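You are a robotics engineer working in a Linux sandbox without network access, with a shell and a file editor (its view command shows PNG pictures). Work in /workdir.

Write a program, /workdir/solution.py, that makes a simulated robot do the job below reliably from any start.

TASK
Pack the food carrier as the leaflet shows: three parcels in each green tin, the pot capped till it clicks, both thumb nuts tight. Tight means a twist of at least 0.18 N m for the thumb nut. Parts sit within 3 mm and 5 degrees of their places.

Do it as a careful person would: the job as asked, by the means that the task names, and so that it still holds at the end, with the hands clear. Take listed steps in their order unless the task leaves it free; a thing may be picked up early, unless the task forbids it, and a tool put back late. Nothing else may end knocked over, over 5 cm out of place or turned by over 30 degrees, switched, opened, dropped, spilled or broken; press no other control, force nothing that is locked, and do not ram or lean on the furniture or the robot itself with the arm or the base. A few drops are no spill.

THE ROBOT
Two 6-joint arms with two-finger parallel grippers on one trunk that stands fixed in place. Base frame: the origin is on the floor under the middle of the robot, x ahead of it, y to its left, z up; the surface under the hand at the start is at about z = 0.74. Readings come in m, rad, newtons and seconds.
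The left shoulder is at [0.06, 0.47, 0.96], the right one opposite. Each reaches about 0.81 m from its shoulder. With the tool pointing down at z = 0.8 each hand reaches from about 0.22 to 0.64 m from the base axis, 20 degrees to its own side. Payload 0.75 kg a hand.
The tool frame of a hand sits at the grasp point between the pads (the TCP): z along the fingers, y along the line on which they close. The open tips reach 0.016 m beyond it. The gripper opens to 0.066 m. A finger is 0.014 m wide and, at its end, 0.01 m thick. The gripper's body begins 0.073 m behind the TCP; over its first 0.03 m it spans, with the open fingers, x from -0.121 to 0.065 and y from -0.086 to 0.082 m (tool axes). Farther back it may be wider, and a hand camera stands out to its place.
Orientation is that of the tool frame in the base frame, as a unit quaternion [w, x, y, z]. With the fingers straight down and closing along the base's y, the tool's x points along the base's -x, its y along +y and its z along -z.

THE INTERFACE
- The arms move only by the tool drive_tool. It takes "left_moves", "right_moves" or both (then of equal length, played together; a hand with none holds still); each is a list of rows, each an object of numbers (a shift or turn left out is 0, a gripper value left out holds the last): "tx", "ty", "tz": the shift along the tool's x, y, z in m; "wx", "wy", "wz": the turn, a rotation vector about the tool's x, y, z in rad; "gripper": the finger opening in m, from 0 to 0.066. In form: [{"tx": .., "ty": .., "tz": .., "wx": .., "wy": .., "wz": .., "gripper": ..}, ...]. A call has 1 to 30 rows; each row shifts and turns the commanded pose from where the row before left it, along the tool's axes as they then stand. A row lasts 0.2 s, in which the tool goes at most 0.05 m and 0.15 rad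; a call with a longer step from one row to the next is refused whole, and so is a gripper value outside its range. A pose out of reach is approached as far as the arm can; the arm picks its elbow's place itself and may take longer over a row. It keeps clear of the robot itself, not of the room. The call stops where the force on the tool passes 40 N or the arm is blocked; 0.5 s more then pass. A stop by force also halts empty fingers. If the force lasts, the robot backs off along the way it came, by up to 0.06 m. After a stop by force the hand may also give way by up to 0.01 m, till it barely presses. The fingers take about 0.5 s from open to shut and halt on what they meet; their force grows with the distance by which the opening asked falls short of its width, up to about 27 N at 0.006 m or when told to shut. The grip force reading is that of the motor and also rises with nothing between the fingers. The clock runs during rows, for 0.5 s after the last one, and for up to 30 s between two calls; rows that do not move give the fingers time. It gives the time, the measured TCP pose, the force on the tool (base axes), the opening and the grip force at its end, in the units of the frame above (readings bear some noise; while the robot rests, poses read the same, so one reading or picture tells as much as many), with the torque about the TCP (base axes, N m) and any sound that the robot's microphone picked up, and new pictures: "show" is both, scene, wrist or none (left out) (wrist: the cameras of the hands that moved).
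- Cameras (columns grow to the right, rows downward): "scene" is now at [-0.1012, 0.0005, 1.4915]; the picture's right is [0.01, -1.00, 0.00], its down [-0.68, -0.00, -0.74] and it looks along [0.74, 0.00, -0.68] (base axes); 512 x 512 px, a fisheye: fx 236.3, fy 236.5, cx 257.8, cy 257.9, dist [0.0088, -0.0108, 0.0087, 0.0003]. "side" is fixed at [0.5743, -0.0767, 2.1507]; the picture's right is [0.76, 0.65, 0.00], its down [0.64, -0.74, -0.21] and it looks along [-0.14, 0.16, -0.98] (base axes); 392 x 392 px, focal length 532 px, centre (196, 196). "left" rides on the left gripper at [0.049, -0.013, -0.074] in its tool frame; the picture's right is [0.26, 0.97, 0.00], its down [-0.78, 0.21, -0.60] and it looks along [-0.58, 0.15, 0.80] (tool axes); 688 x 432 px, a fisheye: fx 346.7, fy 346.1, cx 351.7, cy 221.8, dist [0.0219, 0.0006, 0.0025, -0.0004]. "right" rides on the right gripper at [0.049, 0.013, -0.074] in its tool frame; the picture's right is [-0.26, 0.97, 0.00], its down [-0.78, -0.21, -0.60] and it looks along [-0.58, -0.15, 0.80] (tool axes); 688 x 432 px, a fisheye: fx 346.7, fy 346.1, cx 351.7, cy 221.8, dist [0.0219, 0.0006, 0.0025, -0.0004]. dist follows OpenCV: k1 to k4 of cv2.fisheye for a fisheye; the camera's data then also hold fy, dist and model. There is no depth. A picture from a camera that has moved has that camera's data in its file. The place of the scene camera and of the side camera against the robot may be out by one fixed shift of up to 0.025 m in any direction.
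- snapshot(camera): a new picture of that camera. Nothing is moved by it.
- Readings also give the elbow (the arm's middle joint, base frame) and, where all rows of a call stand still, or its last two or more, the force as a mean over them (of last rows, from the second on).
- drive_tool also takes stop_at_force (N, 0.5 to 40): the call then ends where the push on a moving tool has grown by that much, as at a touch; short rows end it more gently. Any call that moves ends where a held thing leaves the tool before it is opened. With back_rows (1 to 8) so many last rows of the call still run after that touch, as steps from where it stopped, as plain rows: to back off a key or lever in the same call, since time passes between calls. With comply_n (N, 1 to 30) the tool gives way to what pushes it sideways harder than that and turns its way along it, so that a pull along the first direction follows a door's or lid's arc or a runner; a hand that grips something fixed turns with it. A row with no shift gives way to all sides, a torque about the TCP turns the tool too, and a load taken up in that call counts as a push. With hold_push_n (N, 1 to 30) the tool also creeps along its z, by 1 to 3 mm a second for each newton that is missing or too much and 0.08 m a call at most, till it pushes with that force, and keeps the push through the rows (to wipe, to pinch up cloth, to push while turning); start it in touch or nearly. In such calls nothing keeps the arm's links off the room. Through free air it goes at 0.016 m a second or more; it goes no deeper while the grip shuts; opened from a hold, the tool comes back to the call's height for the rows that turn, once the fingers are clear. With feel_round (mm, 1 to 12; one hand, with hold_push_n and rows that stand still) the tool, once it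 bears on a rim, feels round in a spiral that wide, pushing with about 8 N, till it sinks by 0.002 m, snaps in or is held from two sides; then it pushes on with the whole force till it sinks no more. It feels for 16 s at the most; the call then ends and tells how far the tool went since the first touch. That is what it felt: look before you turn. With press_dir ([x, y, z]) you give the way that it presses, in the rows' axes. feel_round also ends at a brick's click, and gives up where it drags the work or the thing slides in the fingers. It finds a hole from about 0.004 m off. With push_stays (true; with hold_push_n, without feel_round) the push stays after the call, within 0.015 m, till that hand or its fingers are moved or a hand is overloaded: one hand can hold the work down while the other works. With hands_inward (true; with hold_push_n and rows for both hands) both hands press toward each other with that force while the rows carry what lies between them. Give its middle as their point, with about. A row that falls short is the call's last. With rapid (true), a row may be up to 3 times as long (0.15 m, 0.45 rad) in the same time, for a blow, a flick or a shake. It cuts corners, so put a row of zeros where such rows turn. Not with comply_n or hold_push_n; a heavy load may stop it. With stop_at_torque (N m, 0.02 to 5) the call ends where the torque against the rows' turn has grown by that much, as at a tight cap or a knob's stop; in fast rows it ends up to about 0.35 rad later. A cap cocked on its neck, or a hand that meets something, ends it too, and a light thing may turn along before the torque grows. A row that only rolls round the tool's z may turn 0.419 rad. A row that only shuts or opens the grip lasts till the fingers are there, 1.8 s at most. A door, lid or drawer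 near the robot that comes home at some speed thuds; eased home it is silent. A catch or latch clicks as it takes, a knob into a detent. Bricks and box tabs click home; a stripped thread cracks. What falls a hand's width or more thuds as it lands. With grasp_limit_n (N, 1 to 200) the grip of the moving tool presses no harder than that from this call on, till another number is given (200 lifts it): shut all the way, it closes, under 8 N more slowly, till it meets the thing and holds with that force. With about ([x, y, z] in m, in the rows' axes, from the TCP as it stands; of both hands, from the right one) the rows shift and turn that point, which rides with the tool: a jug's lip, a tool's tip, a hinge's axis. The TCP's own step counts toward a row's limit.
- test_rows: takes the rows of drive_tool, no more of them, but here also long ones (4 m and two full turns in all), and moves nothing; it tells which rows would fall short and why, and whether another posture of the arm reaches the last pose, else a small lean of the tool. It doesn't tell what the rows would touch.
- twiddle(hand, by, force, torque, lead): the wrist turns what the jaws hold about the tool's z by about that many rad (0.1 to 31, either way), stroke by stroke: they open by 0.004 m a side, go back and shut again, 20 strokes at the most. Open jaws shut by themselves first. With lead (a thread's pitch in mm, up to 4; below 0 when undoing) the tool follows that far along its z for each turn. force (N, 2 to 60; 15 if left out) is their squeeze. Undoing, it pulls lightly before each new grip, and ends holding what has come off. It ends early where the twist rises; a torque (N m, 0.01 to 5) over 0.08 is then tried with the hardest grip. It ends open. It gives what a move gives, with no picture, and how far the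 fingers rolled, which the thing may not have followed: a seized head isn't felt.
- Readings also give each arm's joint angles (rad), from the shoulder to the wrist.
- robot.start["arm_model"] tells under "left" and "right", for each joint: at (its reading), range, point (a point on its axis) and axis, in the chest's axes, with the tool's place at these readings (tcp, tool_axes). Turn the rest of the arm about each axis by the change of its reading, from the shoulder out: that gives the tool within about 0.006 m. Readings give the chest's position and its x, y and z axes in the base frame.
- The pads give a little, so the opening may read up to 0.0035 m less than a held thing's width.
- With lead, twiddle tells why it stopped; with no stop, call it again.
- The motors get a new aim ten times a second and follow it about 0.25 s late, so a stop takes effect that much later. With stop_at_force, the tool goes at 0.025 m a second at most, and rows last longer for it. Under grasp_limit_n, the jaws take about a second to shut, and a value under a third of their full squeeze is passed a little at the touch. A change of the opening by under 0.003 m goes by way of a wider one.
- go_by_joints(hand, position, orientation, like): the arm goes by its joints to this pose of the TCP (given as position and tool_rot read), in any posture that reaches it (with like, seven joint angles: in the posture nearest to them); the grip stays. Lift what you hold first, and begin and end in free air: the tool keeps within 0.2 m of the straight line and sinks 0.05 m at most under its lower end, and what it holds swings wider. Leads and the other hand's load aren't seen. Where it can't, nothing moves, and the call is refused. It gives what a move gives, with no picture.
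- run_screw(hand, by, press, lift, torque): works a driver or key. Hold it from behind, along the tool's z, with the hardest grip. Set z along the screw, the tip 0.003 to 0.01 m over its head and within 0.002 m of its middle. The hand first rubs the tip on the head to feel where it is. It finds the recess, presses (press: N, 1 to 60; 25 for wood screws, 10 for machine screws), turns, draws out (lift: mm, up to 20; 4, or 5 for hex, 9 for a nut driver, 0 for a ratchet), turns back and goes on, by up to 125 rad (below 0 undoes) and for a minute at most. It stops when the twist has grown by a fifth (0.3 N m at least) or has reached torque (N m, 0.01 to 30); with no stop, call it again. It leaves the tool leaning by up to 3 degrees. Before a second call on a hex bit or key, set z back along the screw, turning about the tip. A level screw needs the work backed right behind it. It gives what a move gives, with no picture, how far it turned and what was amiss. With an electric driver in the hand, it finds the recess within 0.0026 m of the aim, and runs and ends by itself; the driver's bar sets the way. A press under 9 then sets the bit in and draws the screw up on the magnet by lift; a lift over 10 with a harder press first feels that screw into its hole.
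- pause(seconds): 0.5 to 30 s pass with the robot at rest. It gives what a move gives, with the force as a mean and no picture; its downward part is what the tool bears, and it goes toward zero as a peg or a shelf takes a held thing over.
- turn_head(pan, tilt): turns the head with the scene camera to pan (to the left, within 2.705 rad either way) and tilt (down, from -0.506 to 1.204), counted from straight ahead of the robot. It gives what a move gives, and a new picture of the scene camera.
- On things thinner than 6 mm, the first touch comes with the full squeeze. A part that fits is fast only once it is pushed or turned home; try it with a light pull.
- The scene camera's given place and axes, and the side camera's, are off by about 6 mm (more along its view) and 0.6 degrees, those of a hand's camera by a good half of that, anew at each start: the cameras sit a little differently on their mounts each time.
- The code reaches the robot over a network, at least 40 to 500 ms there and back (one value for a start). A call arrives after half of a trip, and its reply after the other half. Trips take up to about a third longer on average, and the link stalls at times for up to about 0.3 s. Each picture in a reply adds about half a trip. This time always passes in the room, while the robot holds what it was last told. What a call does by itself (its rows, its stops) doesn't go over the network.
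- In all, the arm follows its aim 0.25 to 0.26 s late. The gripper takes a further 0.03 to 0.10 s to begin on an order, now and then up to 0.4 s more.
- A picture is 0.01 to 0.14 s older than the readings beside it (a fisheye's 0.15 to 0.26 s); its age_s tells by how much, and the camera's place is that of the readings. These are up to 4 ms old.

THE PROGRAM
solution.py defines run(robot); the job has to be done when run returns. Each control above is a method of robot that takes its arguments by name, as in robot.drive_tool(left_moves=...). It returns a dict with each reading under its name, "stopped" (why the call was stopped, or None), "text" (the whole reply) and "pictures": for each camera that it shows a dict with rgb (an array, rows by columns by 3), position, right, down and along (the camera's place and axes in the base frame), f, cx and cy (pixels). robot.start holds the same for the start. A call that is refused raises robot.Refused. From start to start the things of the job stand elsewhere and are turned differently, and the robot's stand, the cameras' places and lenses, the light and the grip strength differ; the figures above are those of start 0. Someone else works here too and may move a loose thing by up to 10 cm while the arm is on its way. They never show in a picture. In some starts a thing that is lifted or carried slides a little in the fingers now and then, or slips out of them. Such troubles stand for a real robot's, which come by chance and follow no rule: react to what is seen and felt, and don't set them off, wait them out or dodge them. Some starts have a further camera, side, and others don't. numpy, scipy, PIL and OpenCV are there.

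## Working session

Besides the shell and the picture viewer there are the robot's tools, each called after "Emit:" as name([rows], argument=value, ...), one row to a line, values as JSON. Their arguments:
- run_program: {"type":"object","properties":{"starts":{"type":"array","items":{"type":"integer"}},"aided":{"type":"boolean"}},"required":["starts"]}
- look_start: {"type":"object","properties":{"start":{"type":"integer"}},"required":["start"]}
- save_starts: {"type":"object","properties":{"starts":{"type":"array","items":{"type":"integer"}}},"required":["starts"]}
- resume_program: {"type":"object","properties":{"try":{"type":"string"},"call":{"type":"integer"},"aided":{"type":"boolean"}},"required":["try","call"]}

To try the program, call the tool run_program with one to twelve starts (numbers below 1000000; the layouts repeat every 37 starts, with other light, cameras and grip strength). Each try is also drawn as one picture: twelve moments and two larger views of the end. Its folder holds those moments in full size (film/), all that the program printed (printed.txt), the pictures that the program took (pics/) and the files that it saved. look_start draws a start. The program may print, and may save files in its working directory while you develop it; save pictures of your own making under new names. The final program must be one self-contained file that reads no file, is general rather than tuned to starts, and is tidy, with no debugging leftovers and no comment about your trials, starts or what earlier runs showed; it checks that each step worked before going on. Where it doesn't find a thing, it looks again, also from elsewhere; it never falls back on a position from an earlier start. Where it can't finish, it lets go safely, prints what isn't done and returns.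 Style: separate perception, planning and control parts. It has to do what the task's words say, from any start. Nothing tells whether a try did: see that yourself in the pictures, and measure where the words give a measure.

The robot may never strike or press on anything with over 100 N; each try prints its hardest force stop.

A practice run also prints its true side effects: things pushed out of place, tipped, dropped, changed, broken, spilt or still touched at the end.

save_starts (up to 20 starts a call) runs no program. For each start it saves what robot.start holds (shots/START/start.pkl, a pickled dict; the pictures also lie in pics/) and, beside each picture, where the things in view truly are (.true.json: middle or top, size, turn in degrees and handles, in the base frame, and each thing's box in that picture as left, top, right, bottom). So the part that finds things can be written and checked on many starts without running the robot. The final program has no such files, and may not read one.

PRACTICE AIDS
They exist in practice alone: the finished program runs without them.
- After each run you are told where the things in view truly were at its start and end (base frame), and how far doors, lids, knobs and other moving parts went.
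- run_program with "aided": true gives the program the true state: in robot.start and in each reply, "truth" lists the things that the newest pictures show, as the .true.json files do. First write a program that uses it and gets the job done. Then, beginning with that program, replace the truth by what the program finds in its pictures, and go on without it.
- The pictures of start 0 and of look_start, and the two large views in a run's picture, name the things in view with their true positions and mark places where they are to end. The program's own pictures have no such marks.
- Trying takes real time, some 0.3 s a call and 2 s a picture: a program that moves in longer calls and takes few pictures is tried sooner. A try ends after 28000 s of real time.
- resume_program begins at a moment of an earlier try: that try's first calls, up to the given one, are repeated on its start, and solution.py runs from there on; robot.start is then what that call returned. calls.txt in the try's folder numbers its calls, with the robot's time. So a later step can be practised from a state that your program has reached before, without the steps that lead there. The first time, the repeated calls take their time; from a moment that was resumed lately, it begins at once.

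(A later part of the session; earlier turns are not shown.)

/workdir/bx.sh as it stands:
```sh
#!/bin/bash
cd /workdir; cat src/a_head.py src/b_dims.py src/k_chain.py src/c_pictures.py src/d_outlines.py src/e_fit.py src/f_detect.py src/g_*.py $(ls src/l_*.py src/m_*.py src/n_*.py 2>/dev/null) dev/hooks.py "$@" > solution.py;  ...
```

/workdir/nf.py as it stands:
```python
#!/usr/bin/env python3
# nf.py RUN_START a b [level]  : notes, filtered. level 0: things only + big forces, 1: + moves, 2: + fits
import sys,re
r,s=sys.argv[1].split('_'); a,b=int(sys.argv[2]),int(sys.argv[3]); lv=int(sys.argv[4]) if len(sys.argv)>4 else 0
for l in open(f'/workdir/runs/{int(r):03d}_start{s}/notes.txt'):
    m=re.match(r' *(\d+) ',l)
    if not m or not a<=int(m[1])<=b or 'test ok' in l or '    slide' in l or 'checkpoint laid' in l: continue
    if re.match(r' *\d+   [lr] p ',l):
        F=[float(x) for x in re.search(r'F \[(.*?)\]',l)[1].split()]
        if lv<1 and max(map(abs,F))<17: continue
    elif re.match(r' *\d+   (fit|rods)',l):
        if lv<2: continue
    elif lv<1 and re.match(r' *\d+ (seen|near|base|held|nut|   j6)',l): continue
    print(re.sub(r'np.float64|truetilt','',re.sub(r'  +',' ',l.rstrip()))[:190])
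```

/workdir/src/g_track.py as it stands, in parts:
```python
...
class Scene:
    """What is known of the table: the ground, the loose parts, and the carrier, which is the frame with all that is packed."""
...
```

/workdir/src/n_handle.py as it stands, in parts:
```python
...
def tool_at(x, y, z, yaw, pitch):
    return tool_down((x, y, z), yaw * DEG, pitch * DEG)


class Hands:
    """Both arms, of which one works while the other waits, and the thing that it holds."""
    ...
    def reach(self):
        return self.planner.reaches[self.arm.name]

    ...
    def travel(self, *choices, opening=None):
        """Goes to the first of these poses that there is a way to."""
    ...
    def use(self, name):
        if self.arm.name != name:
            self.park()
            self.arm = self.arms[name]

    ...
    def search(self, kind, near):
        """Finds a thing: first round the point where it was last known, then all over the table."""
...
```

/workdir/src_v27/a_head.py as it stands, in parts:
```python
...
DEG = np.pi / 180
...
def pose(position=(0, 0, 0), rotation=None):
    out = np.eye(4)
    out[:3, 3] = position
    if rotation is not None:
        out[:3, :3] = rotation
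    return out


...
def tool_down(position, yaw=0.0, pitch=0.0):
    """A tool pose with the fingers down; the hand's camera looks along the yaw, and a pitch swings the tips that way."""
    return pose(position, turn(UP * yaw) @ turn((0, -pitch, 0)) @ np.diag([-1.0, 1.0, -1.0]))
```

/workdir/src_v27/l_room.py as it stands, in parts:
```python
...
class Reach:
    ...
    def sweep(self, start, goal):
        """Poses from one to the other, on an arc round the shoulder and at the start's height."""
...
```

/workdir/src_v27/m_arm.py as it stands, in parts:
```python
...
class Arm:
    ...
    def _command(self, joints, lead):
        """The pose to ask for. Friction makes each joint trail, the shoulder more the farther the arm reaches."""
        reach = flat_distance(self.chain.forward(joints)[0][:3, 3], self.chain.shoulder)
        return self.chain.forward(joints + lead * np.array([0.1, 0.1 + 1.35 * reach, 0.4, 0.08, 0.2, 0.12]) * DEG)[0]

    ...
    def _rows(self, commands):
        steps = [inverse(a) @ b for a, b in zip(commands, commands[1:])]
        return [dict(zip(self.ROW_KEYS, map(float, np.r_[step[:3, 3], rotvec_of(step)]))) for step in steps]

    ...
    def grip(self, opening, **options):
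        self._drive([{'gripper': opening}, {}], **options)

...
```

```bash
cd /workdir; cat dev/map_body.py; cat dev/env.py; grep -m2 "^145 test" runs/031_start225/notes.txt; cat rs.py; cat sm.py
```

```text
def body(robot):
    import re
    out=[]; rng=np.random.default_rng(0)
    hands=Hands(robot,Scene())
    for name,arm in hands.arms.items():
        hands.use(name); hands.travel(tool_at(0.4,0.25 if name=='left' else -0.25,0.97,0,0),opening=0.042)
        for k in range(260):
            side=1 if name=='left' else -1
            y=side*rng.uniform(-0.08,0.35); z=rng.choice([0.765,0.765,0.78,0.80,0.83,0.86]); 
            outward=hands.reach.outward(np.array([0.25,y,z]))
            yaw=outward+rng.uniform(-110,110)*DEG; pitch=rng.uniform(-25,30)*DEG; roll=rng.choice([-12,0,0,12])*DEG
            R=turn(heading(yaw)*roll)@tool_down((0,0,0),yaw,pitch)[:3,:3]
            goals=[pose((x,y,z),R) for x in np.arange(0.32,0.149,-0.008)]
            if not np.isfinite(hands.reach.strain(np.array(goals[:14]))).all(): continue
            way=hands.reach.sweep(arm.aimed,goals[0]); way=way[np.linspace(0,len(way)-1,7).astype(int)]
            cmds=list(way)+goals
            try: text=robot.test_rows(**{f'{name}_moves':arm._rows([arm._command(arm.aim,arm.lead)]+cmds[1:])})['text']
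            except robot.Refused as e: text=str(e)
            out.append((name,np.array(cmds[1:]),text))
    pickle.dump(out,open('plat.pkl','wb')); print(len(out))
# loads the whole program offline
import glob,sys
__name__='prog'
for f in ['src/a_head.py','src/b_dims.py','src/k_chain.py','src/c_pictures.py','src/d_outlines.py','src/e_fit.py','src/f_detect.py']+sorted(glob.glob('/workdir/src/g_*.py'))+sorted(glob.glob('/workdir/src/[lmn]_*.py'))+['dev/hooks.py']:
    import types; sys.modules.setdefault('prog',types.ModuleType('prog'))
    exec(compile(open(f if f[0]=='/' else '/workdir/'+f).read(),f,'exec'))
def run_data(run):
    r,s=run.split('_'); D=pickle.load(open(f'/workdir/runs/{int(r):03d}_start{s}/log.pkl','rb'))
    for f in sorted(glob.glob(f'/workdir/runs/{int(r):03d}_start{s}/pics[0-9].pkl')): D['pics']+=pickle.load(open(f,'rb'))
    return D
def job_at(D,call=None):
    k=max(D['saves']) if call is None else max([c for c in D['saves'] if c<=call] or [min(D['saves'])]); return thawed(D['saves'][k][1])
def pic(D,job,i):
    p=min(D['pics'],key=lambda p:abs(p['i']-i)); P=Picture(getattr(job,'hands',job).arms[p['h']].camera,cv2.imdecode(np.frombuffer(p['jpg'],np.uint8),1),p['joints'],p['opening']); P.i=p['i']; P.marks=[]; P.state=p.get('state'); return P
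def truth_at(D,i): return D['log'][i-D['base']][2].get('truth')
def sheet(ims,cols,name='a',sc=1):
    ims=list(ims); H=max(i.shape[0] for i in ims);W=max(i.shape[1] for i in ims)
    ims=[np.pad(i,((0,H-i.shape[0]),(0,W-i.shape[1]),(0,0))) for i in ims]
    while len(ims)%cols: ims.append(ims[0]*0)
    cv2.imwrite(f'/workdir/v/{name}.png',cv2.resize(np.vstack([np.hstack(ims[i:i+cols]) for i in range(0,len(ims),cols)]),None,fx=sc,fy=sc,interpolation=cv2.INTER_AREA))
def rect(P,placed,z,hx,hy,cell):
    x,y=np.mgrid[-hx:hx:cell,-hy:hy:cell]; c,_=P.sample(P.project(apply(placed,np.stack([x,y,0*x+z],-1)))); return np.clip(c*125,0,255).astype(np.uint8)[...,::-1].copy()
def shown(P,sc=1,crop=None):
    im=np.clip(P.rgb/P.white*125,0,255).astype(np.uint8)[...,::-1]; x0,y0,x1,y1=crop or (0,0,688,432); im=cv2.resize(np.ascontiguousarray(im[y0:y1,x0:x1]),None,fx=sc,fy=sc,interpolation=cv2.INTER_CUBIC if sc>1 else cv2.INTER_AREA)
    for uv,ok,vis in P.marks:
        for u,o,v in zip(uv,ok,vis):
            if np.abs(u).max()<3000: cv2.circle(im,tuple(int(z) for z in (u-(x0,y0)+.5)*sc*4-2),5,(0,255,0) if o else (0,0,255) if v else (255,120,0),-1,shift=2)
    cv2.putText(im,str(P.i),(4,14),0,.5,(255,0,255)); return im
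145 test left hand would fall short: row 22, 23, 24 (row 22: the arm would meet the robot's body; short by 0.015 m and 0.0 rad; no clear posture reaches the last pose from here; it does with the tool turned by [-0.052, 0.524, 0.035] rad about the base axes)
#!/usr/bin/env python3
# rs.py run:call [body file] : builds solution.py to resume from that checkpoint
import sys,pickle,base64,zlib,subprocess
run,call=sys.argv[1].split(':'); r,s=run.split('_'); D=pickle.load(open(f'/workdir/runs/{int(r):03d}_start{s}/log.pkl','rb'))
if call not in map(str,D['saves']): print({k:v[0] for k,v in D['saves'].items()}); sys.exit()
blob=base64.b64encode(zlib.compress(D['saves'][int(call)][1])).decode()
body=open(sys.argv[2]).read() if len(sys.argv)>2 else 'def resumed(job): job.work()\n'
open('/tmp/res.py','w').write(f"\nDev.base={call}\ndef body(robot): resumed(thawed(zlib.decompress(base64.b64decode('{blob}'))))\n"+body)
subprocess.run(['/workdir/bx.sh','/tmp/res.py']); print(D['saves'][int(call)][0])
#!/usr/bin/env python3
# sm.py RUN : troubles and true final misfits (aided runs)
import sys,glob,pickle,re,numpy as np
def R(a): a=np.radians(a); return np.array([[np.cos(a),-np.sin(a),0],[np.sin(a),np.cos(a),0],[0,0,1]])
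def w(a): return (a+90)%180-90
for d in sorted(glob.glob(f'/workdir/runs/{int(sys.argv[1]):03d}_start*')):
    N=open(d+'/notes.txt').read().split('\n'); D=pickle.load(open(d+'/log.pkl','rb'))
    print('==',d[-12:],len(D['log']),'calls; pulls',sum(' pull ' in l for l in N),'slides',sum(' slid ' in l for l in N),'rethread',sum(' threaded ' in l for l in N)-4)
    for l in N:
        if 'TROUBLE' in l or 'Error' in l: print('   ',l[:160])
    Ts=[r['truth'] for n,k,r in D['log'] if r.get('truth')]
    if not Ts: continue
    T=max(Ts[-40:][::-1],key=lambda T:sum(t['name']=='steamed leaf parcel' for t in T)); fr=[t for t in T if t['name']=='carrier frame']
    f0=[t for T0 in Ts[:50] for t in T0 if t['name']=='carrier frame'][0]
    if not fr: continue
    fr=fr[0]; o=f"    frame moved {np.linalg.norm(np.subtract(fr['centre'],f0['centre']))*1e3:.0f}mm {w(fr['yaw']-f0['yaw']):.0f}deg;"
    tins=[t for t in T if t['name']=='ribbed tin']
    for t in sorted(T,key=lambda t:t['centre'][2]):
        if t['name']=='steamed leaf parcel' and tins:
            b=min(tins,key=lambda b:abs(b['centre'][2]-0.006-t['centre'][2])); e=(np.subtract(t['centre'],b['centre']))@R(b['yaw'])*1e3; e[1]-=35*np.clip(round(e[1]/35),-1,1); o+=f" {np.hypot(*e[:2]):.1f}"
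    print(o)
```

```bash
cd /workdir; cat src/a_head.py src/b_dims.py src/k_chain.py; cat dev/layouts.py
```

```text
"""Packs the food carrier: tins, parcels, pot, cap, lid and thumb nuts, in the leaflet's order.

Poses are 4x4 matrices in the base frame; lengths are in m and angles in rad.
"""
import contextlib
import functools
import itertools
from dataclasses import dataclass

import cv2
import numpy as np
from scipy.signal import fftconvolve
from scipy.spatial.transform import Rotation

MM = 0.001
DEG = np.pi / 180
UP = np.array([0.0, 0.0, 1.0])


# ======================================================================================
# Geometry
# ======================================================================================

def turn(rotvec):
    """Rotation matrix of a rotation vector."""
    return cv2.Rodrigues(np.asarray(rotvec, float))[0]


def rotvec_of(matrix):
    skew = np.array([matrix[2, 1] - matrix[1, 2], matrix[0, 2] - matrix[2, 0], matrix[1, 0] - matrix[0, 1]]) / 2
    cosine, sine = (np.trace(matrix[:3, :3]) - 1) / 2, np.linalg.norm(skew) + 1e-15
    return skew * np.arctan2(sine, cosine) / sine if cosine > 0 else Rotation.from_matrix(matrix[:3, :3]).as_rotvec()


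def pose(position=(0, 0, 0), rotation=None):
    out = np.eye(4)
    out[:3, 3] = position
    if rotation is not None:
        out[:3, :3] = rotation
    return out


def upright(x, y, z, yaw=0.0):
    return pose((x, y, z), turn(UP * yaw))


def inverse(p):
    return pose(-p[:3, :3].T @ p[:3, 3], p[:3, :3].T)


def apply(p, points):
    return np.asarray(points, float) @ p[:3, :3].T + p[:3, 3]


def shifted(p, shift):
    return pose(p[:3, 3] + shift, p[:3, :3])


def raised(p, height):
    return shifted(p, UP * height)


def at_height(p, z):
    return raised(p, z - p[2, 3])


def nudged(p, step):
    """The pose shifted by step[:3] and turned about its own origin by step[3:], in the outer axes."""
    return pose(p[:3, 3] + step[:3], turn(step[3:]) @ p[:3, :3])


def difference(a, b):
    """The step that nudges pose b onto pose a."""
    return np.r_[a[:3, 3] - b[:3, 3], rotvec_of(a[:3, :3] @ b[:3, :3].T)]


def yaw_of(p):
    return np.arctan2(p[1, 0], p[0, 0])


def tilt_of(p):
    return np.arccos(min(1.0, abs(p[2, 2])))


def wrapped(angle, period=2 * np.pi):
    return (angle + period / 2) % period - period / 2


def unit(v):
    return v / (np.linalg.norm(v, axis=-1, keepdims=True) + 1e-12)


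def dot(a, b):
    return (a * b).sum(-1)


def flat_distance(a, b):
    return np.linalg.norm((np.asarray(a) - b)[..., :2], axis=-1)


def heading(angle):
    angle = np.asarray(angle, float)
    return np.stack([np.cos(angle), np.sin(angle), 0 * angle], -1)


def tool_down(position, yaw=0.0, pitch=0.0):
    """A tool pose with the fingers down; the hand's camera looks along the yaw, and a pitch swings the tips that way."""
    return pose(position, turn(UP * yaw) @ turn((0, -pitch, 0)) @ np.diag([-1.0, 1.0, -1.0]))


# ======================================================================================
# The parts. Each has its origin in the middle of its foot and its x along its length.
# ======================================================================================

TABLE_Z = 0.74


@dataclass
class Size:
    bead_r: float = 65.07 * MM
    bead_z: float = 35.58 * MM
    bead_t: float = 1.49 * MM
    lid_bead_r: float = 65.41 * MM
    lid_bead_z: float = 3.10 * MM
    lid_bead_t: float = 0.93 * MM
    rod_x: float = 79.04 * MM
    ear_r: float = 9.44 * MM
    hole_r: float = 4.57 * MM
    ear_z: float = 29.32 * MM
    lid_ear_z: float = 2.78 * MM
    rib_y: float = 17.36 * MM
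    rib_half: float = 1.83 * MM
    rib_z: float = 10.12 * MM
    plate_r: float = 69.64 * MM
    plate_z: float = 5.39 * MM
    tab_x: float = 91.65 * MM
    tab_y: float = 11.63 * MM
    rod_z: float = 137.80 * MM
    tip_r: float = 1.96 * MM
    lid_top_z: float = 12.00 * MM
    nut_r: float = 13.12 * MM
    nut_z: float = 13.66 * MM
    nut_foot: float = 2.92 * MM
    hub_r: float = 6.7 * MM
    hub_foot: float = -1.5 * MM
    bore_r: float = 3.77 * MM
    cap_r: float = 27.33 * MM
    cap_z: float = 8.01 * MM
    cap_foot: float = -0.51 * MM
    pot_r: float = 24.49 * MM
    pot_z: float = 24.44 * MM
    mouth_r: float = 22.69 * MM
    handle_r: float = 5.73 * MM
    handle_z: float = 34.54 * MM
    parcel_x: float = 31.62 * MM
    parcel_y: float = 14.28 * MM
    parcel_z: float = 14.99 * MM
    parcel_slope: float = 5.56 * MM
    parcel_round: float = 3.73 * MM


S = Size()
TRAY_HALF_SIZE, TRAY_FLOOR_Z, TRAY_RIM_Z = np.array([100 * MM, 92.5 * MM]), TABLE_Z + 4 * MM, TABLE_Z + 10 * MM
LEAFLET_HALF_WIDTH, LEAFLET_HEIGHT, LEAFLET_LEAN = 0.21, 0.265, 30 * DEG
PLATFORM_FRONT_X, PLATFORM_TOP_Z = 0.178, 0.838
RODS = np.array([(-S.rod_x, 0, 0), (S.rod_x, 0, 0)])
WIDEST_OPENING = 66 * MM
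FIRST_TIER_Z, TIER_HEIGHT, TIN_FLOOR_Z, LANE_PITCH, CAP_SEAT_Z = 7 * MM, 38 * MM, 4.5 * MM, 35 * MM, 18.5 * MM
THREAD_PITCH, NUT_SEAT_Z, NUT_START_Z, OVER_LID_Z = 1 * MM, 126.5 * MM, 132.5 * MM, 133.5 * MM
ALL_THE_WAY = NUT_SEAT_Z - 5 * MM


# ======================================================================================
# The arms' kinematics
# ======================================================================================

class Estimate:
    """A pose that is fitted to pictures, with where it is expected and how far off that may be."""

    def __init__(self, expected, spread):
        self.pose = expected
        self.expect(expected, spread)

    def expect(self, expected, spread):
        self.expected, self.spread = expected, np.array(spread, float)

    def error(self):
        return difference(self.pose, self.expected)

    def move(self, step):
        self.pose = nudged(self.pose, step)


class JointOffsets:
    """How far the joints truly stand from their readings."""

    def __init__(self):
        self.angles, self.spread = np.zeros(6), np.array([0.8, 0.4, 0.4, 2.5, 2.0, 3.0]) * DEG

    def error(self):
        return self.angles

    def move(self, step):
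        self.angles = self.angles + step


class Chain:
    """One arm as the robot's own model has it, and how the true arm differs from that."""

    def __init__(self, model, chest):
        self.used = [j for j, axis in enumerate(model['axis']) if np.any(axis)]
        self.rest = np.array(model['at'])[self.used]
        self.limits = np.array(model['range'])[self.used]
        self.points = apply(chest, np.array(model['point'])[self.used])
        self.axes = unit(np.array(model['axis'])[self.used]) @ chest[:3, :3].T
        self.tool = chest @ pose(model['tcp'], Rotation.from_matrix(np.array(model['tool_axes']).T).as_matrix())
        self.shoulder = self.points[1]
        self.offsets = JointOffsets()
        self.base = Estimate(pose(self.shoulder), [6 * MM, 2.5 * MM, 3 * MM, 0.25 * DEG, 0.35 * DEG, 0.01 * DEG])

    def forward(self, joints):
        """The tool's pose as the robot reads it, and its Jacobian."""
        rotation, shift = np.eye(3), np.zeros(3)
        points, axes = np.empty((6, 3)), np.empty((6, 3))
        for j, angle in enumerate(joints - self.rest):
            points[j], axes[j] = rotation @ self.points[j] + shift, rotation @ self.axes[j]
            rotation = rotation @ turn(self.axes[j] * angle)
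            shift = points[j] - rotation @ self.points[j]
        tool = pose(shift, rotation) @ self.tool
        return tool, np.vstack([np.cross(axes, tool[:3, 3] - points).T, axes.T])

    def true_forward(self, joints):
        """Where the tool truly is at these readings, and its Jacobian."""
        tool, jacobian = self.forward(joints + self.offsets.angles)
        return self.base.pose @ shifted(tool, -self.shoulder), jacobian

    def solve(self, target, seed):
        """The readings near the seed at which the tool truly has this pose, or None."""
        joints = seed.copy()
        for _ in range(30):
            tool, jacobian = self.true_forward(joints)
            error = difference(target, tool)
            if np.abs(error).max() < 1e-6:
                return joints
            step = np.linalg.solve(jacobian.T @ jacobian + 1e-7 * np.eye(6), jacobian.T @ error)
            joints = joints + step * min(1.0, 0.5 / np.abs(step).max())
        return None
# plans the whole job on the true layouts
exec(open('/workdir/dev/env.py').read())
import json,re
names={'carrier frame':FRAME,'ribbed tin':GREEN_TIN,'sauce tin':SAUCE_TIN,'carrier lid':LID,'steamed leaf parcel':PARCEL,'chilli paste pot':POT,'pot cap':CAP,'thumb nut':NUT}
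D=run_data('27_200')
def layout(s):
    T={}
    for f in glob.glob(f'/workdir/shots/{s}/pics/*.true.json'):
        d=json.load(open(f)); d=d if isinstance(d,list) else d.get('things',d)
        for t in d: T[(t['name'],tuple(np.round(t['centre'],3)))]=t
    job=job_at(D,60); sc=job.scene; sc.carrier=[]
    sc.loose=[Thing(names[t['name']],upright(*t['centre'][:2],t['centre'][2]-names[t['name']].height/2,t['yaw']*DEG)) for t in T.values() if t['name'] in names]
    for t in sc.loose: t.pose=at_height(t.pose,TABLE_Z+(4*MM if t.position[2]>0.742 and t.kind not in ROUND_PARTS else 0))
    fr=[t for t in sc.loose if t.kind is FRAME][0]; lid=[t for t in sc.loose if t.kind is LID][0]; yel=[t for t in sc.loose if t.kind is SAUCE_TIN][0]
    tray=[t for t in T.values() if t['name']=='parcel tray']; g=sc.ground
    g.tray=upright(*tray[0]['centre'][:2],TABLE_Z,np.pi/2) if tray else upright(*(fr.position[:2]+(0.02,-0.24)),TABLE_Z,np.pi/2)
    g.leaflet=upright(max(lid.position[0],yel.position[0])+0.072,g.tray[1,3]+0.2,TABLE_Z)
    g.bare=((g.spots[...,0]>g.tray[0,3]-0.11)&(g.spots[...,1]>g.tray[1,3]-0.42)&(g.spots[...,1]<fr.position[1]+0.36))*1.0
    g.flat=g._flat_ground(sc.loose); sc.pack(fr)
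    return job
def plan(job,kind,seat,lift,opening,steepest=np.pi):
    h=job.hands; sc=job.scene; thing=job.next_part(kind); t0=time.time()
    room=Room(sc.ground,sc.tiers if kind not in ROUND_PARTS else [sc.frame],seat.base.position)
    pl=h.planner.placings(kind,seat.poses(lift),room,opening,steepest); out=''
    for k in range(5):
        trs=h.planner.transfers(thing,pl,h.room(thing,thing.position),h.free_spots(thing))
        if not trs or h.planner.is_awkward(thing):
            pull=h.planner.pull(thing,h.room(thing,thing.position),sc.ground)
            if pull: out+=f'PULL{pull[0][0]}{np.linalg.norm(pull[1])*1e3:.0f}^'+f"{tilt_of(h.planner.touch(pull[0],thing.position+UP*0.017,h.room(thing))[1])/DEG:.0f}"; thing.pose=shifted(thing.pose,pull[1]); continue
        if not trs: out+=f'NONE{thing.position[:2]*1e3}y{yaw_of(thing.pose)/DEG:.0f}'; break
        t=trs[0]; out+=f"{t.arm[0] if t.is_relay else 'D'}{t.cost:.0f}"+('!' if t.cost>15 else '')+(f'^{tilt_of(t.grip)/DEG:.0f}' if tilt_of(t.grip)>29*DEG else '')
        if not t.is_relay: break
        thing.pose=t.goal
    else: out+='LOOP'
    thing.pose=seat.poses()[0]; sc.pack(thing); job.slow=max(getattr(job,'slow',0),time.time()-t0)
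    return kind.name[:3]+':'+out
def whole(job):
    sc=job.scene; o=[]
    for n in range(2):
        o.append(plan(job,GREEN_TIN,Seat(GREEN_TIN,sc.frame,pose(UP*sc.next_tier_height)),0,20*MM))
        for lane in (0,-1,1): o.append(plan(job,PARCEL,Seat(PARCEL,sc.tiers[-1],pose((0,lane*LANE_PITCH,TIN_FLOOR_Z))),12.5*MM if lane else 6*MM if n==0 else 3*MM,32*MM,11*DEG))
    o.append(plan(job,SAUCE_TIN,Seat(SAUCE_TIN,sc.frame,pose(UP*sc.next_tier_height)),0,20*MM))
    o.append(plan(job,POT,Seat(POT,sc.tiers[-1],pose(UP*TIN_FLOOR_Z)),0.5*MM,57*MM,21*DEG))
    o.append(plan(job,CAP,Seat(CAP,sc.carrier[-1],pose(UP*CAP_SEAT_Z)),0,64*MM,21*DEG))
    o.append(plan(job,LID,Seat(LID,sc.frame,pose(UP*sc.next_tier_height)),0,20*MM))
    for side in (-1,1): o.append(plan(job,NUT,Seat(NUT,sc.frame,pose((side*S.rod_x,0,NUT_START_Z))),0,36*MM,1*DEG))
    return o
for s in map(int,sys.argv[1:]):
    job=layout(s); o=whole(job); print(s,f'{job.slow:.0f}s',' '.join(x for x in o if re.search('NONE|LOOP|!|\\^',x)),flush=True)
```

```bash
cd /workdir; cat > dev/test_grip.py <<'E'
def body(robot):
    hands=Hands(robot,Scene()); hands.use('left'); arm=hands.arm
    def probe(g=None):
        out=[]
        for yaw,z in ((90,0.785),(90,0.76),(0,0.76),(90,0.83)):
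            R=tool_down((0,0,0),yaw*DEG,0)[:3,:3]
            goals=[pose((x,0.25,z),R) for x in np.arange(0.27,0.17,-0.004)][:24]
            way=hands.reach.sweep(arm.aimed,goals[0]); way=way[np.linspace(0,len(way)-1,6).astype(int)]
            rows=arm._rows([arm._command(arm.aim,arm.lead)]+list(way[1:])+goals)
            if g is not None:
                for r in rows: r['gripper']=g
            text=robot.test_rows(**{'left_moves':rows})['text']
            import re
            m=re.search(r'fall short: row (\d+)',text); out.append(round(goals[int(m[1])-6][0,3]*1e3) if m else None)
        return out
    hands.travel(tool_at(0.35,0.25,0.97,0,0),opening=0.066)
    print('66',probe(),'rows 28',probe(0.028),'rows 0',probe(0.0))
    for w in (0.042,0.028,0.0):
        arm.grip(w); print(w,probe(),'rows 66',probe(0.066))
E
./bx.sh dev/test_grip.py
```

```text
(no output)
```

Emit:
run_program(starts=[225])

```text
start 225: the program ran to its end; ended at 32 s after 43 calls; force stops 0; side effects: none; picture: runs/032_start225/film.png
truly, at the start (base frame, m): carrier frame middle [0.258, 0.284, 0.809], turned -85.0 degrees; ribbed tin middle [0.282, 0.504, 0.759], turned -96.0 degrees; steamed leaf parcel middle [0.218, 0.088, 0.753], turned -87.0 degrees; steamed leaf parcel middle [0.278, 0.087, 0.753], turned -94.0 degrees; steamed leaf parcel middle [0.338, 0.087, 0.753], turned -88.0 degrees; ribbed tin middle [0.495, 0.557, 0.759], turned -25.0 degrees; steamed leaf parcel middle [0.569, -0.108, 0.749], turned 34.0 degrees; steamed leaf parcel middle [0.295, 0.001, 0.753], turned -36.0 degrees; steamed leaf parcel middle [0.277, -0.094, 0.749], turned -33.0 degrees; sauce tin middle [0.461, 0.332, 0.759], turned 92.0 degrees; chilli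 paste pot middle [0.267, -0.263, 0.753], turned -135.0 degrees; carrier lid middle [0.465, 0.056, 0.762], turned -94.0 degrees; pot cap middle [0.42, -0.156, 0.745], turned -152.0 degrees; thumb nut middle [0.453, -0.231, 0.748], turned 7.0 degrees; thumb nut middle [0.64, -0.061, 0.748], turned 112.0 degrees; parcel tray middle [0.278, 0.04, 0.745], turned -90.0 degrees
truly, at the end (base frame, m): carrier frame middle [0.258, 0.284, 0.809], turned -85.0 degrees; ribbed tin middle [0.282, 0.504, 0.759], turned -96.0 degrees; steamed leaf parcel middle [0.218, 0.088, 0.753], turned -87.0 degrees; steamed leaf parcel middle [0.278, 0.087, 0.753], turned -94.0 degrees; steamed leaf parcel middle [0.338, 0.087, 0.753], turned -88.0 degrees; ribbed tin middle [0.495, 0.557, 0.759], turned -25.0 degrees; steamed leaf parcel middle [0.569, -0.108, 0.749], turned 34.0 degrees; steamed leaf parcel middle [0.295, 0.001, 0.753], turned -36.0 degrees; steamed leaf parcel middle [0.277, -0.094, 0.749], turned -33.0 degrees; sauce tin middle [0.461, 0.332, 0.759], turned 92.0 degrees; chilli paste pot middle [0.267, -0.263, 0.753], turned -135.0 degrees; carrier lid middle [0.465, 0.056, 0.762], turned -94.0 degrees; pot cap middle [0.42, -0.156, 0.745], turned -152.0 degrees; thumb nut middle [0.453, -0.231, 0.748], turned 7.0 degrees; thumb nut middle [0.64, -0.061, 0.748], turned 112.0 degrees; press cradle middle [0.3, -0.39, 0.748], turned -90.0 degrees
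66 [230, 246, 226, 214] rows 28 [230, 246, 226, 214] rows 0 [230, 246, 226, 214]
0.042 [218, 246, 226, 202] rows 66 [218, 246, 226, 202]
0.028 [210, 246, 226, 194] rows 66 [210, 246, 226, 194]
0.0 [194, 246, 226, 178] rows 66 [194, 246, 226, 178]
```

```bash
cd /workdir; ./nf.py 31_242 560 800 0 | cut -c1-150 | awk '/test /{n++; if(n%6!=1) next} {print}' | head -70; grep -m3 "test .*short" runs/031_start241/notes.txt | cut -c1-200; grep "frame frame" runs/031_start241/notes.txt | head -1
```

```text
603 == checkpoint step 14 t 1214.00 cpu 117.17
606 frame frame [305.6 242.5 739.3] yaw 87.0 tilt 0.1 err [ 1.6 1.4 -0.7] yaw 0.0  0
606 == checkpoint step 15 t cpu 117.57
611 postures {90: 0.44, 38: 0.29, 0: 0.25, 180: 0.26}
611 postures {0: 0.0, 180: 0.0, 38: 0.0, 90: 0.0}
616 postures {38: 0.38, 90: 0.41, 180: 0.34, 0: 0.34}
616 postures {0: 0.0, 180: 0.0, 38: 0.0, 90: 0.0}
622 found thumb nut [ 215.5 -301.1 740. ] yaw 21.3 tilt 0.0 err [ 0.5 -2.1 -0. ] yaw 8.3  0
626 pull thumb nut right [115.9 31.1 0. ] 8.55
637 slid thumb nut [ 215.1 -298.2 740. ] yaw 21.6 tilt 0.0 err [-10.9 -3.2 -4. ] yaw -84.4  90 [116.6 30.9 -8.7]
648 postures {38: 0.27, 90: 0.46, 0: 0.23, 180: 0.27}
654 found thumb nut [ 230.4 -294.3 739.9] yaw 20.2 tilt 0.0 err [ 4.4 0.7 -4.1] yaw -85.8  90
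661 postures {38: 0.28, 90: 0.67, 0: 0.25, 180: 0.26}
661 examined thumb nut [ 221.4 -296.7 752.7] yaw -169.4 tilt 90.0 err [3.1 0.4 0.7] yaw 84.6  90 90.05
663 pull thumb nut right [ 52. -30. -0.] 8.01
674 slid thumb nut [ 221.2 -297.1 752.7] yaw -169.0 tilt 89.9 err [-4.1 7.1 4.7] yaw -16.0  180 [ 52.4 -30.5 -6.1]
680 found thumb nut [ 233.9 -302.3 740.1] yaw -0.3 tilt 0.0 err [ 0.9 -0.3 0.1] yaw -27.3  180
686 postures {90: 0.49, 38: 0.54, 0: 0.65, 180: 0.76}
686 examined thumb nut [ 234.5 -302.8 755.8] yaw -162.8 tilt 0.1 err [ 1.5 -0.8 -0.2] yaw -9.8  180 179.93
686 pull thumb nut right [ 28.3 -28.3 -0. ] None
697 slid thumb nut [ 234.3 -301.9 755.8] yaw -162.3 tilt 0.1 err [ 1.3 0.1 -0.2] yaw -9.3  180 [ 28.8 -27.9 -5.7]
703 found thumb nut [ 234.4 -302.3 740.1] yaw 2.0 tilt 0.0 err [ 1.4 -0.3 0.1] yaw -25.0  180
709 postures {90: 0.52, 38: 0.51, 0: 0.62, 180: 0.76}
709 examined thumb nut [ 234.4 -302.6 755.8] yaw -169.1 tilt 0.1 err [ 1.4 -0.6 -0.2] yaw -16.1  180 179.93
709 pull thumb nut right [ 28.3 -28.3 -0. ] None
720 slid thumb nut [ 234.1 -301.8 755.8] yaw -169.2 tilt 0.1 err [ 1.1 0.2 -0.2] yaw -16.2  180 [ 29.3 -28.2 -4.8]
726 found thumb nut [ 234.5 -302.3 740.1] yaw 0.4 tilt 0.0 err [ 1.5 -0.3 0.1] yaw -26.6  180
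732 postures {90: 0.5, 38: 0.53, 0: 0.6, 180: 0.76}
732 examined thumb nut [ 234.4 -302.5 755.8] yaw -174.1 tilt 0.1 err [ 1.4 -0.5 -0.2] yaw -21.1  180 179.94
732 pull thumb nut right [ 28.3 -28.3 -0. ] None
741 slid thumb nut [ 234. -302. 755.8] yaw -173.3 tilt 0.1 err [ 1. -0. -0.2] yaw -20.3  180 [ 28.5 -28.1 -4.4]
747 found thumb nut [ 234.6 -302. 740. ] yaw -0.5 tilt 0.0 err [ 1.6 -0. 0. ] yaw -27.5  180
753 postures {38: 0.51, 90: 0.49, 0: 0.68, 180: 0.77}
753 examined thumb nut [ 234.3 -302.7 755.8] yaw -174.0 tilt 0.1 err [ 1.3 -0.7 -0.2] yaw -21.0  180 179.92
753 TROUBLE the thumb nut is out of reach
760 found thumb nut [ 234.4 -302.3 740.1] yaw 3.5 tilt 0.0 err [ 1.4 -0.3 0.1] yaw -23.5  180
766 postures {38: 0.45, 90: 0.51, 0: 0.68, 180: 0.76}
766 examined thumb nut [ 234.4 -302.7 755.8] yaw -174.5 tilt 0.1 err [ 1.4 -0.7 -0.2] yaw -21.5  180 179.94
768 turning right 19.28 to 90.00 [ 356. -233.1 752.5]
789 postures {38: 0.36, 90: 0.83, 180: 0.39, 0: 0.39}
789 found thumb nut [ 356.5 -237.9 752.5] yaw 119.0 tilt 89.9 err [ 2.6 -1.1 0.5] yaw 80.0  90
795 postures {38: 0.28, 90: 0.63, 0: 0.27, 180: 0.3}
795 examined thumb nut [ 355.5 -237.3 752.6] yaw 131.3 tilt 89.9 err [ 1.6 -0.5 0.5] yaw -87.7  90 90.12
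797 turning right 5.87 to 0.00 [ 360. -240. 740.]
171 test left hand would fall short: row 24, 25, 26 (row 24: the arm would meet the robot's body; short by 0.023 m and 0.0 rad; no clear posture reaches the last pose from here; it does with the tool 
172 test left hand would fall short: row 27, 28, 29 (row 27: the arm would meet the robot's body; short by 0.023 m and 0.0 rad; no clear posture reaches the last pose from here; it does with the tool 
174 test left hand would fall short: row 24, 25, 26 (row 24: the arm would meet the robot's body; short by 0.023 m and 0.0 rad; no clear posture reaches the last pose from here; it does with the tool 
 51 frame frame [255.5 229.2 739.5] yaw 89.9 tilt 0.0 err [-2.5 -1.9 -0.5] yaw -0.1 truetilt 0
```

```bash
cd /workdir; grep -h -E " (pull|slid|found) " runs/031_start225/notes.txt runs/031_start241/notes.txt runs/031_start243/notes.txt runs/031_start246/notes.txt runs/031_start231/notes.txt| sed 's/  */ /g; s/truetilt//' | awk '{print}' | grep -A2 " pull " | grep -v "^--" | cut -c1-140 | awk 'NR<=24 || NR>195'; grep -n "def fetch" -A22 src_v27/n_handle.py
```

```text
179 pull parcel left [ 2.5 39.9 0. ] None
187 slid parcel [294.9 -0.1 744. ] yaw 143.6 tilt 0.0 err [-29.1 -65.1 -0.5] yaw 0.6  0 [ 2.5 39.9 -5.9]
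193 found parcel [325.3 62.1 744. ] yaw 142.9 tilt 0.0 err [ 1.3 -2.9 -0.5] yaw -0.1  0
229 pull parcel left [-21.7 33.6 0. ] None
237 slid parcel [324.8 62.8 743.9] yaw 142.8 tilt 0.0 err [ 19.8 -30.2 -0.6] yaw -0.2  0 [-19.7 28.7 0.4]
243 found parcel [304.5 92.3 744.1] yaw 142.6 tilt 0.0 err [ 0.5 -1.7 -0.4] yaw -0.4  0
279 pull parcel right [-24.2 -54.9 0. ] None
292 slid parcel [305.5 91.5 744. ] yaw 142.9 tilt 0.0 err [25.5 51.6 -0.5] yaw -0.1  0 [-25.1 -55.6 0.1]
298 found parcel [281. 37.5 744.1] yaw 142.8 tilt 0.0 err [ 1. -1.5 -0.4] yaw -0.2  0
336 pull parcel left [12.4 38. 0. ] None
344 slid parcel [279.9 37.7 744. ] yaw 143.1 tilt 0.0 err [-11.1 -31.3 -0.5] yaw 0.1  0 [10.9 31. 0.1]
350 found parcel [291.3 69.4 744.1] yaw 142.9 tilt 0.0 err [ 0.3 -1.6 -0.4] yaw -0.1  0
386 pull parcel right [-15.9 -36.7 0. ] None
398 slid parcel [292.1 68.8 744.1] yaw 143.4 tilt 0.0 err [16.1 30.8 -0.4] yaw 0.4  0 [-15.6 -36.4 -0.4]
404 found parcel [277.5 35.6 744. ] yaw 143.1 tilt 0.0 err [ 1.5 -1.4 -0.5] yaw 0.1  0
449 pull parcel left [12.7 37.9 0. ] None
457 slid parcel [276.7 35.7 744. ] yaw 143.1 tilt 0.0 err [-11.3 -32.3 -0.5] yaw 0.1  0 [11.8 31.4 0.2]
463 found parcel [288.5 69. 744.2] yaw 143.3 tilt 0.0 err [ 0.5 -1. -0.3] yaw 0.3  0
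499 pull parcel right [-15.8 -36.8 0. ] None
512 slid parcel [289.1 68.1 744.1] yaw 143.6 tilt 0.0 err [16.1 31.1 -0.4] yaw -0.4  0 [-16.9 -36.9 -0.8]
518 found parcel [274. 34.3 744. ] yaw 143.8 tilt 0.0 err [ 1. -1.7 -0.5] yaw -0.2  0
556 pull parcel left [13. 37.8 0. ] None
564 slid parcel [272.9 34.6 744. ] yaw 143.8 tilt 0.0 err [-10.1 -32.4 -0.5] yaw -0.2  0 [10.4 30.9 0.1]
570 found parcel [283.9 67.3 744.2] yaw 143.6 tilt 0.0 err [-0.1 -1.7 -0.3] yaw -0.4  0
1887 pull parcel right [ 13.7 -37.6 0. ] None
1897 slid parcel [271.5 -8.9 744. ] yaw 43.5 tilt 0.1 err [-17.5 28.1 -0.5] yaw -0.5  0 [ 13.2 -31.4 0.3]
1903 found parcel [286. -41.1 743.9] yaw 44.0 tilt 0.0 err [-3. -3.1 -0.6] yaw 0.0  0
1941 pull parcel left [-16. 36.7 0. ] None
1952 slid parcel [286.2 -40.4 743.9] yaw 44.2 tilt 0.0 err [ 13.2 -36.4 -0.6] yaw 0.2  0 [-16.5 36.4 0.2]
1958 found parcel [270.5 -5.6 744.2] yaw 43.3 tilt 0.0 err [-2.5 -2.6 -0.3] yaw -0.7  0
1994 pull parcel right [ 13.9 -37.5 0. ] None
2004 slid parcel [269.3 -6.2 744.1] yaw 43.6 tilt 0.0 err [-13.7 27.8 -0.4] yaw -0.4  0 [ 10.2 -31.5 0.5]
2010 found parcel [280.3 -38.6 743.9] yaw 43.6 tilt 0.0 err [-3.7 -3.6 -0.6] yaw -0.4  0
372 pull parcel left [38.6 10.4 0. ] 10.37
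380 slid parcel [242.5 18.8 743.8] yaw 96.0 tilt 0.0 err [-25.5 -3.2 -0.7] yaw 1.0  0 [31.3 2.9 0.1]
386 found parcel [275.6 24.6 743.8] yaw 95.3 tilt 0.0 err [ 5.6 -0.4 -0.7] yaw 0.3  0
324 pull parcel right [34.6 20. 0. ] 5.99
335 slid parcel [ 237.1 -253. 740.1] yaw 154.2 tilt 0.0 err [-39.9 -49. -0.4] yaw -7.8  0 [35.3 20.6 -4.8]
341 found parcel [ 276.8 -200.1 740.3] yaw 162.3 tilt 0.0 err [-0.2 3.9 -0.2] yaw 0.3  0
238:    def fetch(self, thing, placings):
239-        """Gets a thing into the left hand, in stages if need be. Returns the goal that suits the grip."""
240-        for _ in range(5):
241-            room = self.room(thing, thing.position)
242-            transfer = self.choose(thing, self.planner.transfers(thing, placings, room, self.free_spots(thing)))
243-            pull = (transfer is None or self.planner.is_far(thing)) and self.planner.pull(thing, room, self.scene.ground)
244-            if pull:
245-                note('pull', thing.kind.name, pull[0], pull[1] * 1e3, transfer and transfer.cost)  #dev
246-                self.pull(thing, *pull)
247-            elif transfer:
248-                note('plan', thing.kind.name, transfer.arm, 'relay' if transfer.is_relay else 'direct', transfer.cost, 'tilt', tilt_of(transfer.grip) / DEG, 'grip', transfer.grip[:3, 3] * 1e3, 'goal', transfer.goal[:3, 3] * 1e3)  #dev
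249-                self.pick_up(thing, transfer.grip)
250-                if not transfer.is_relay:
251-                    return transfer.goal
252-                self.set_down(transfer.goal)
253-            else:
254-                break
255-        raise Trouble(f'the {thing.kind.name} is out of reach')
256-
257-    def come_free(self):
258-        """Ends with an empty hand in free air, whatever went wrong. A thing that is still held is set down."""
259-        arm, thing = self.arm, self.held
260-        arm.hold_still()
```

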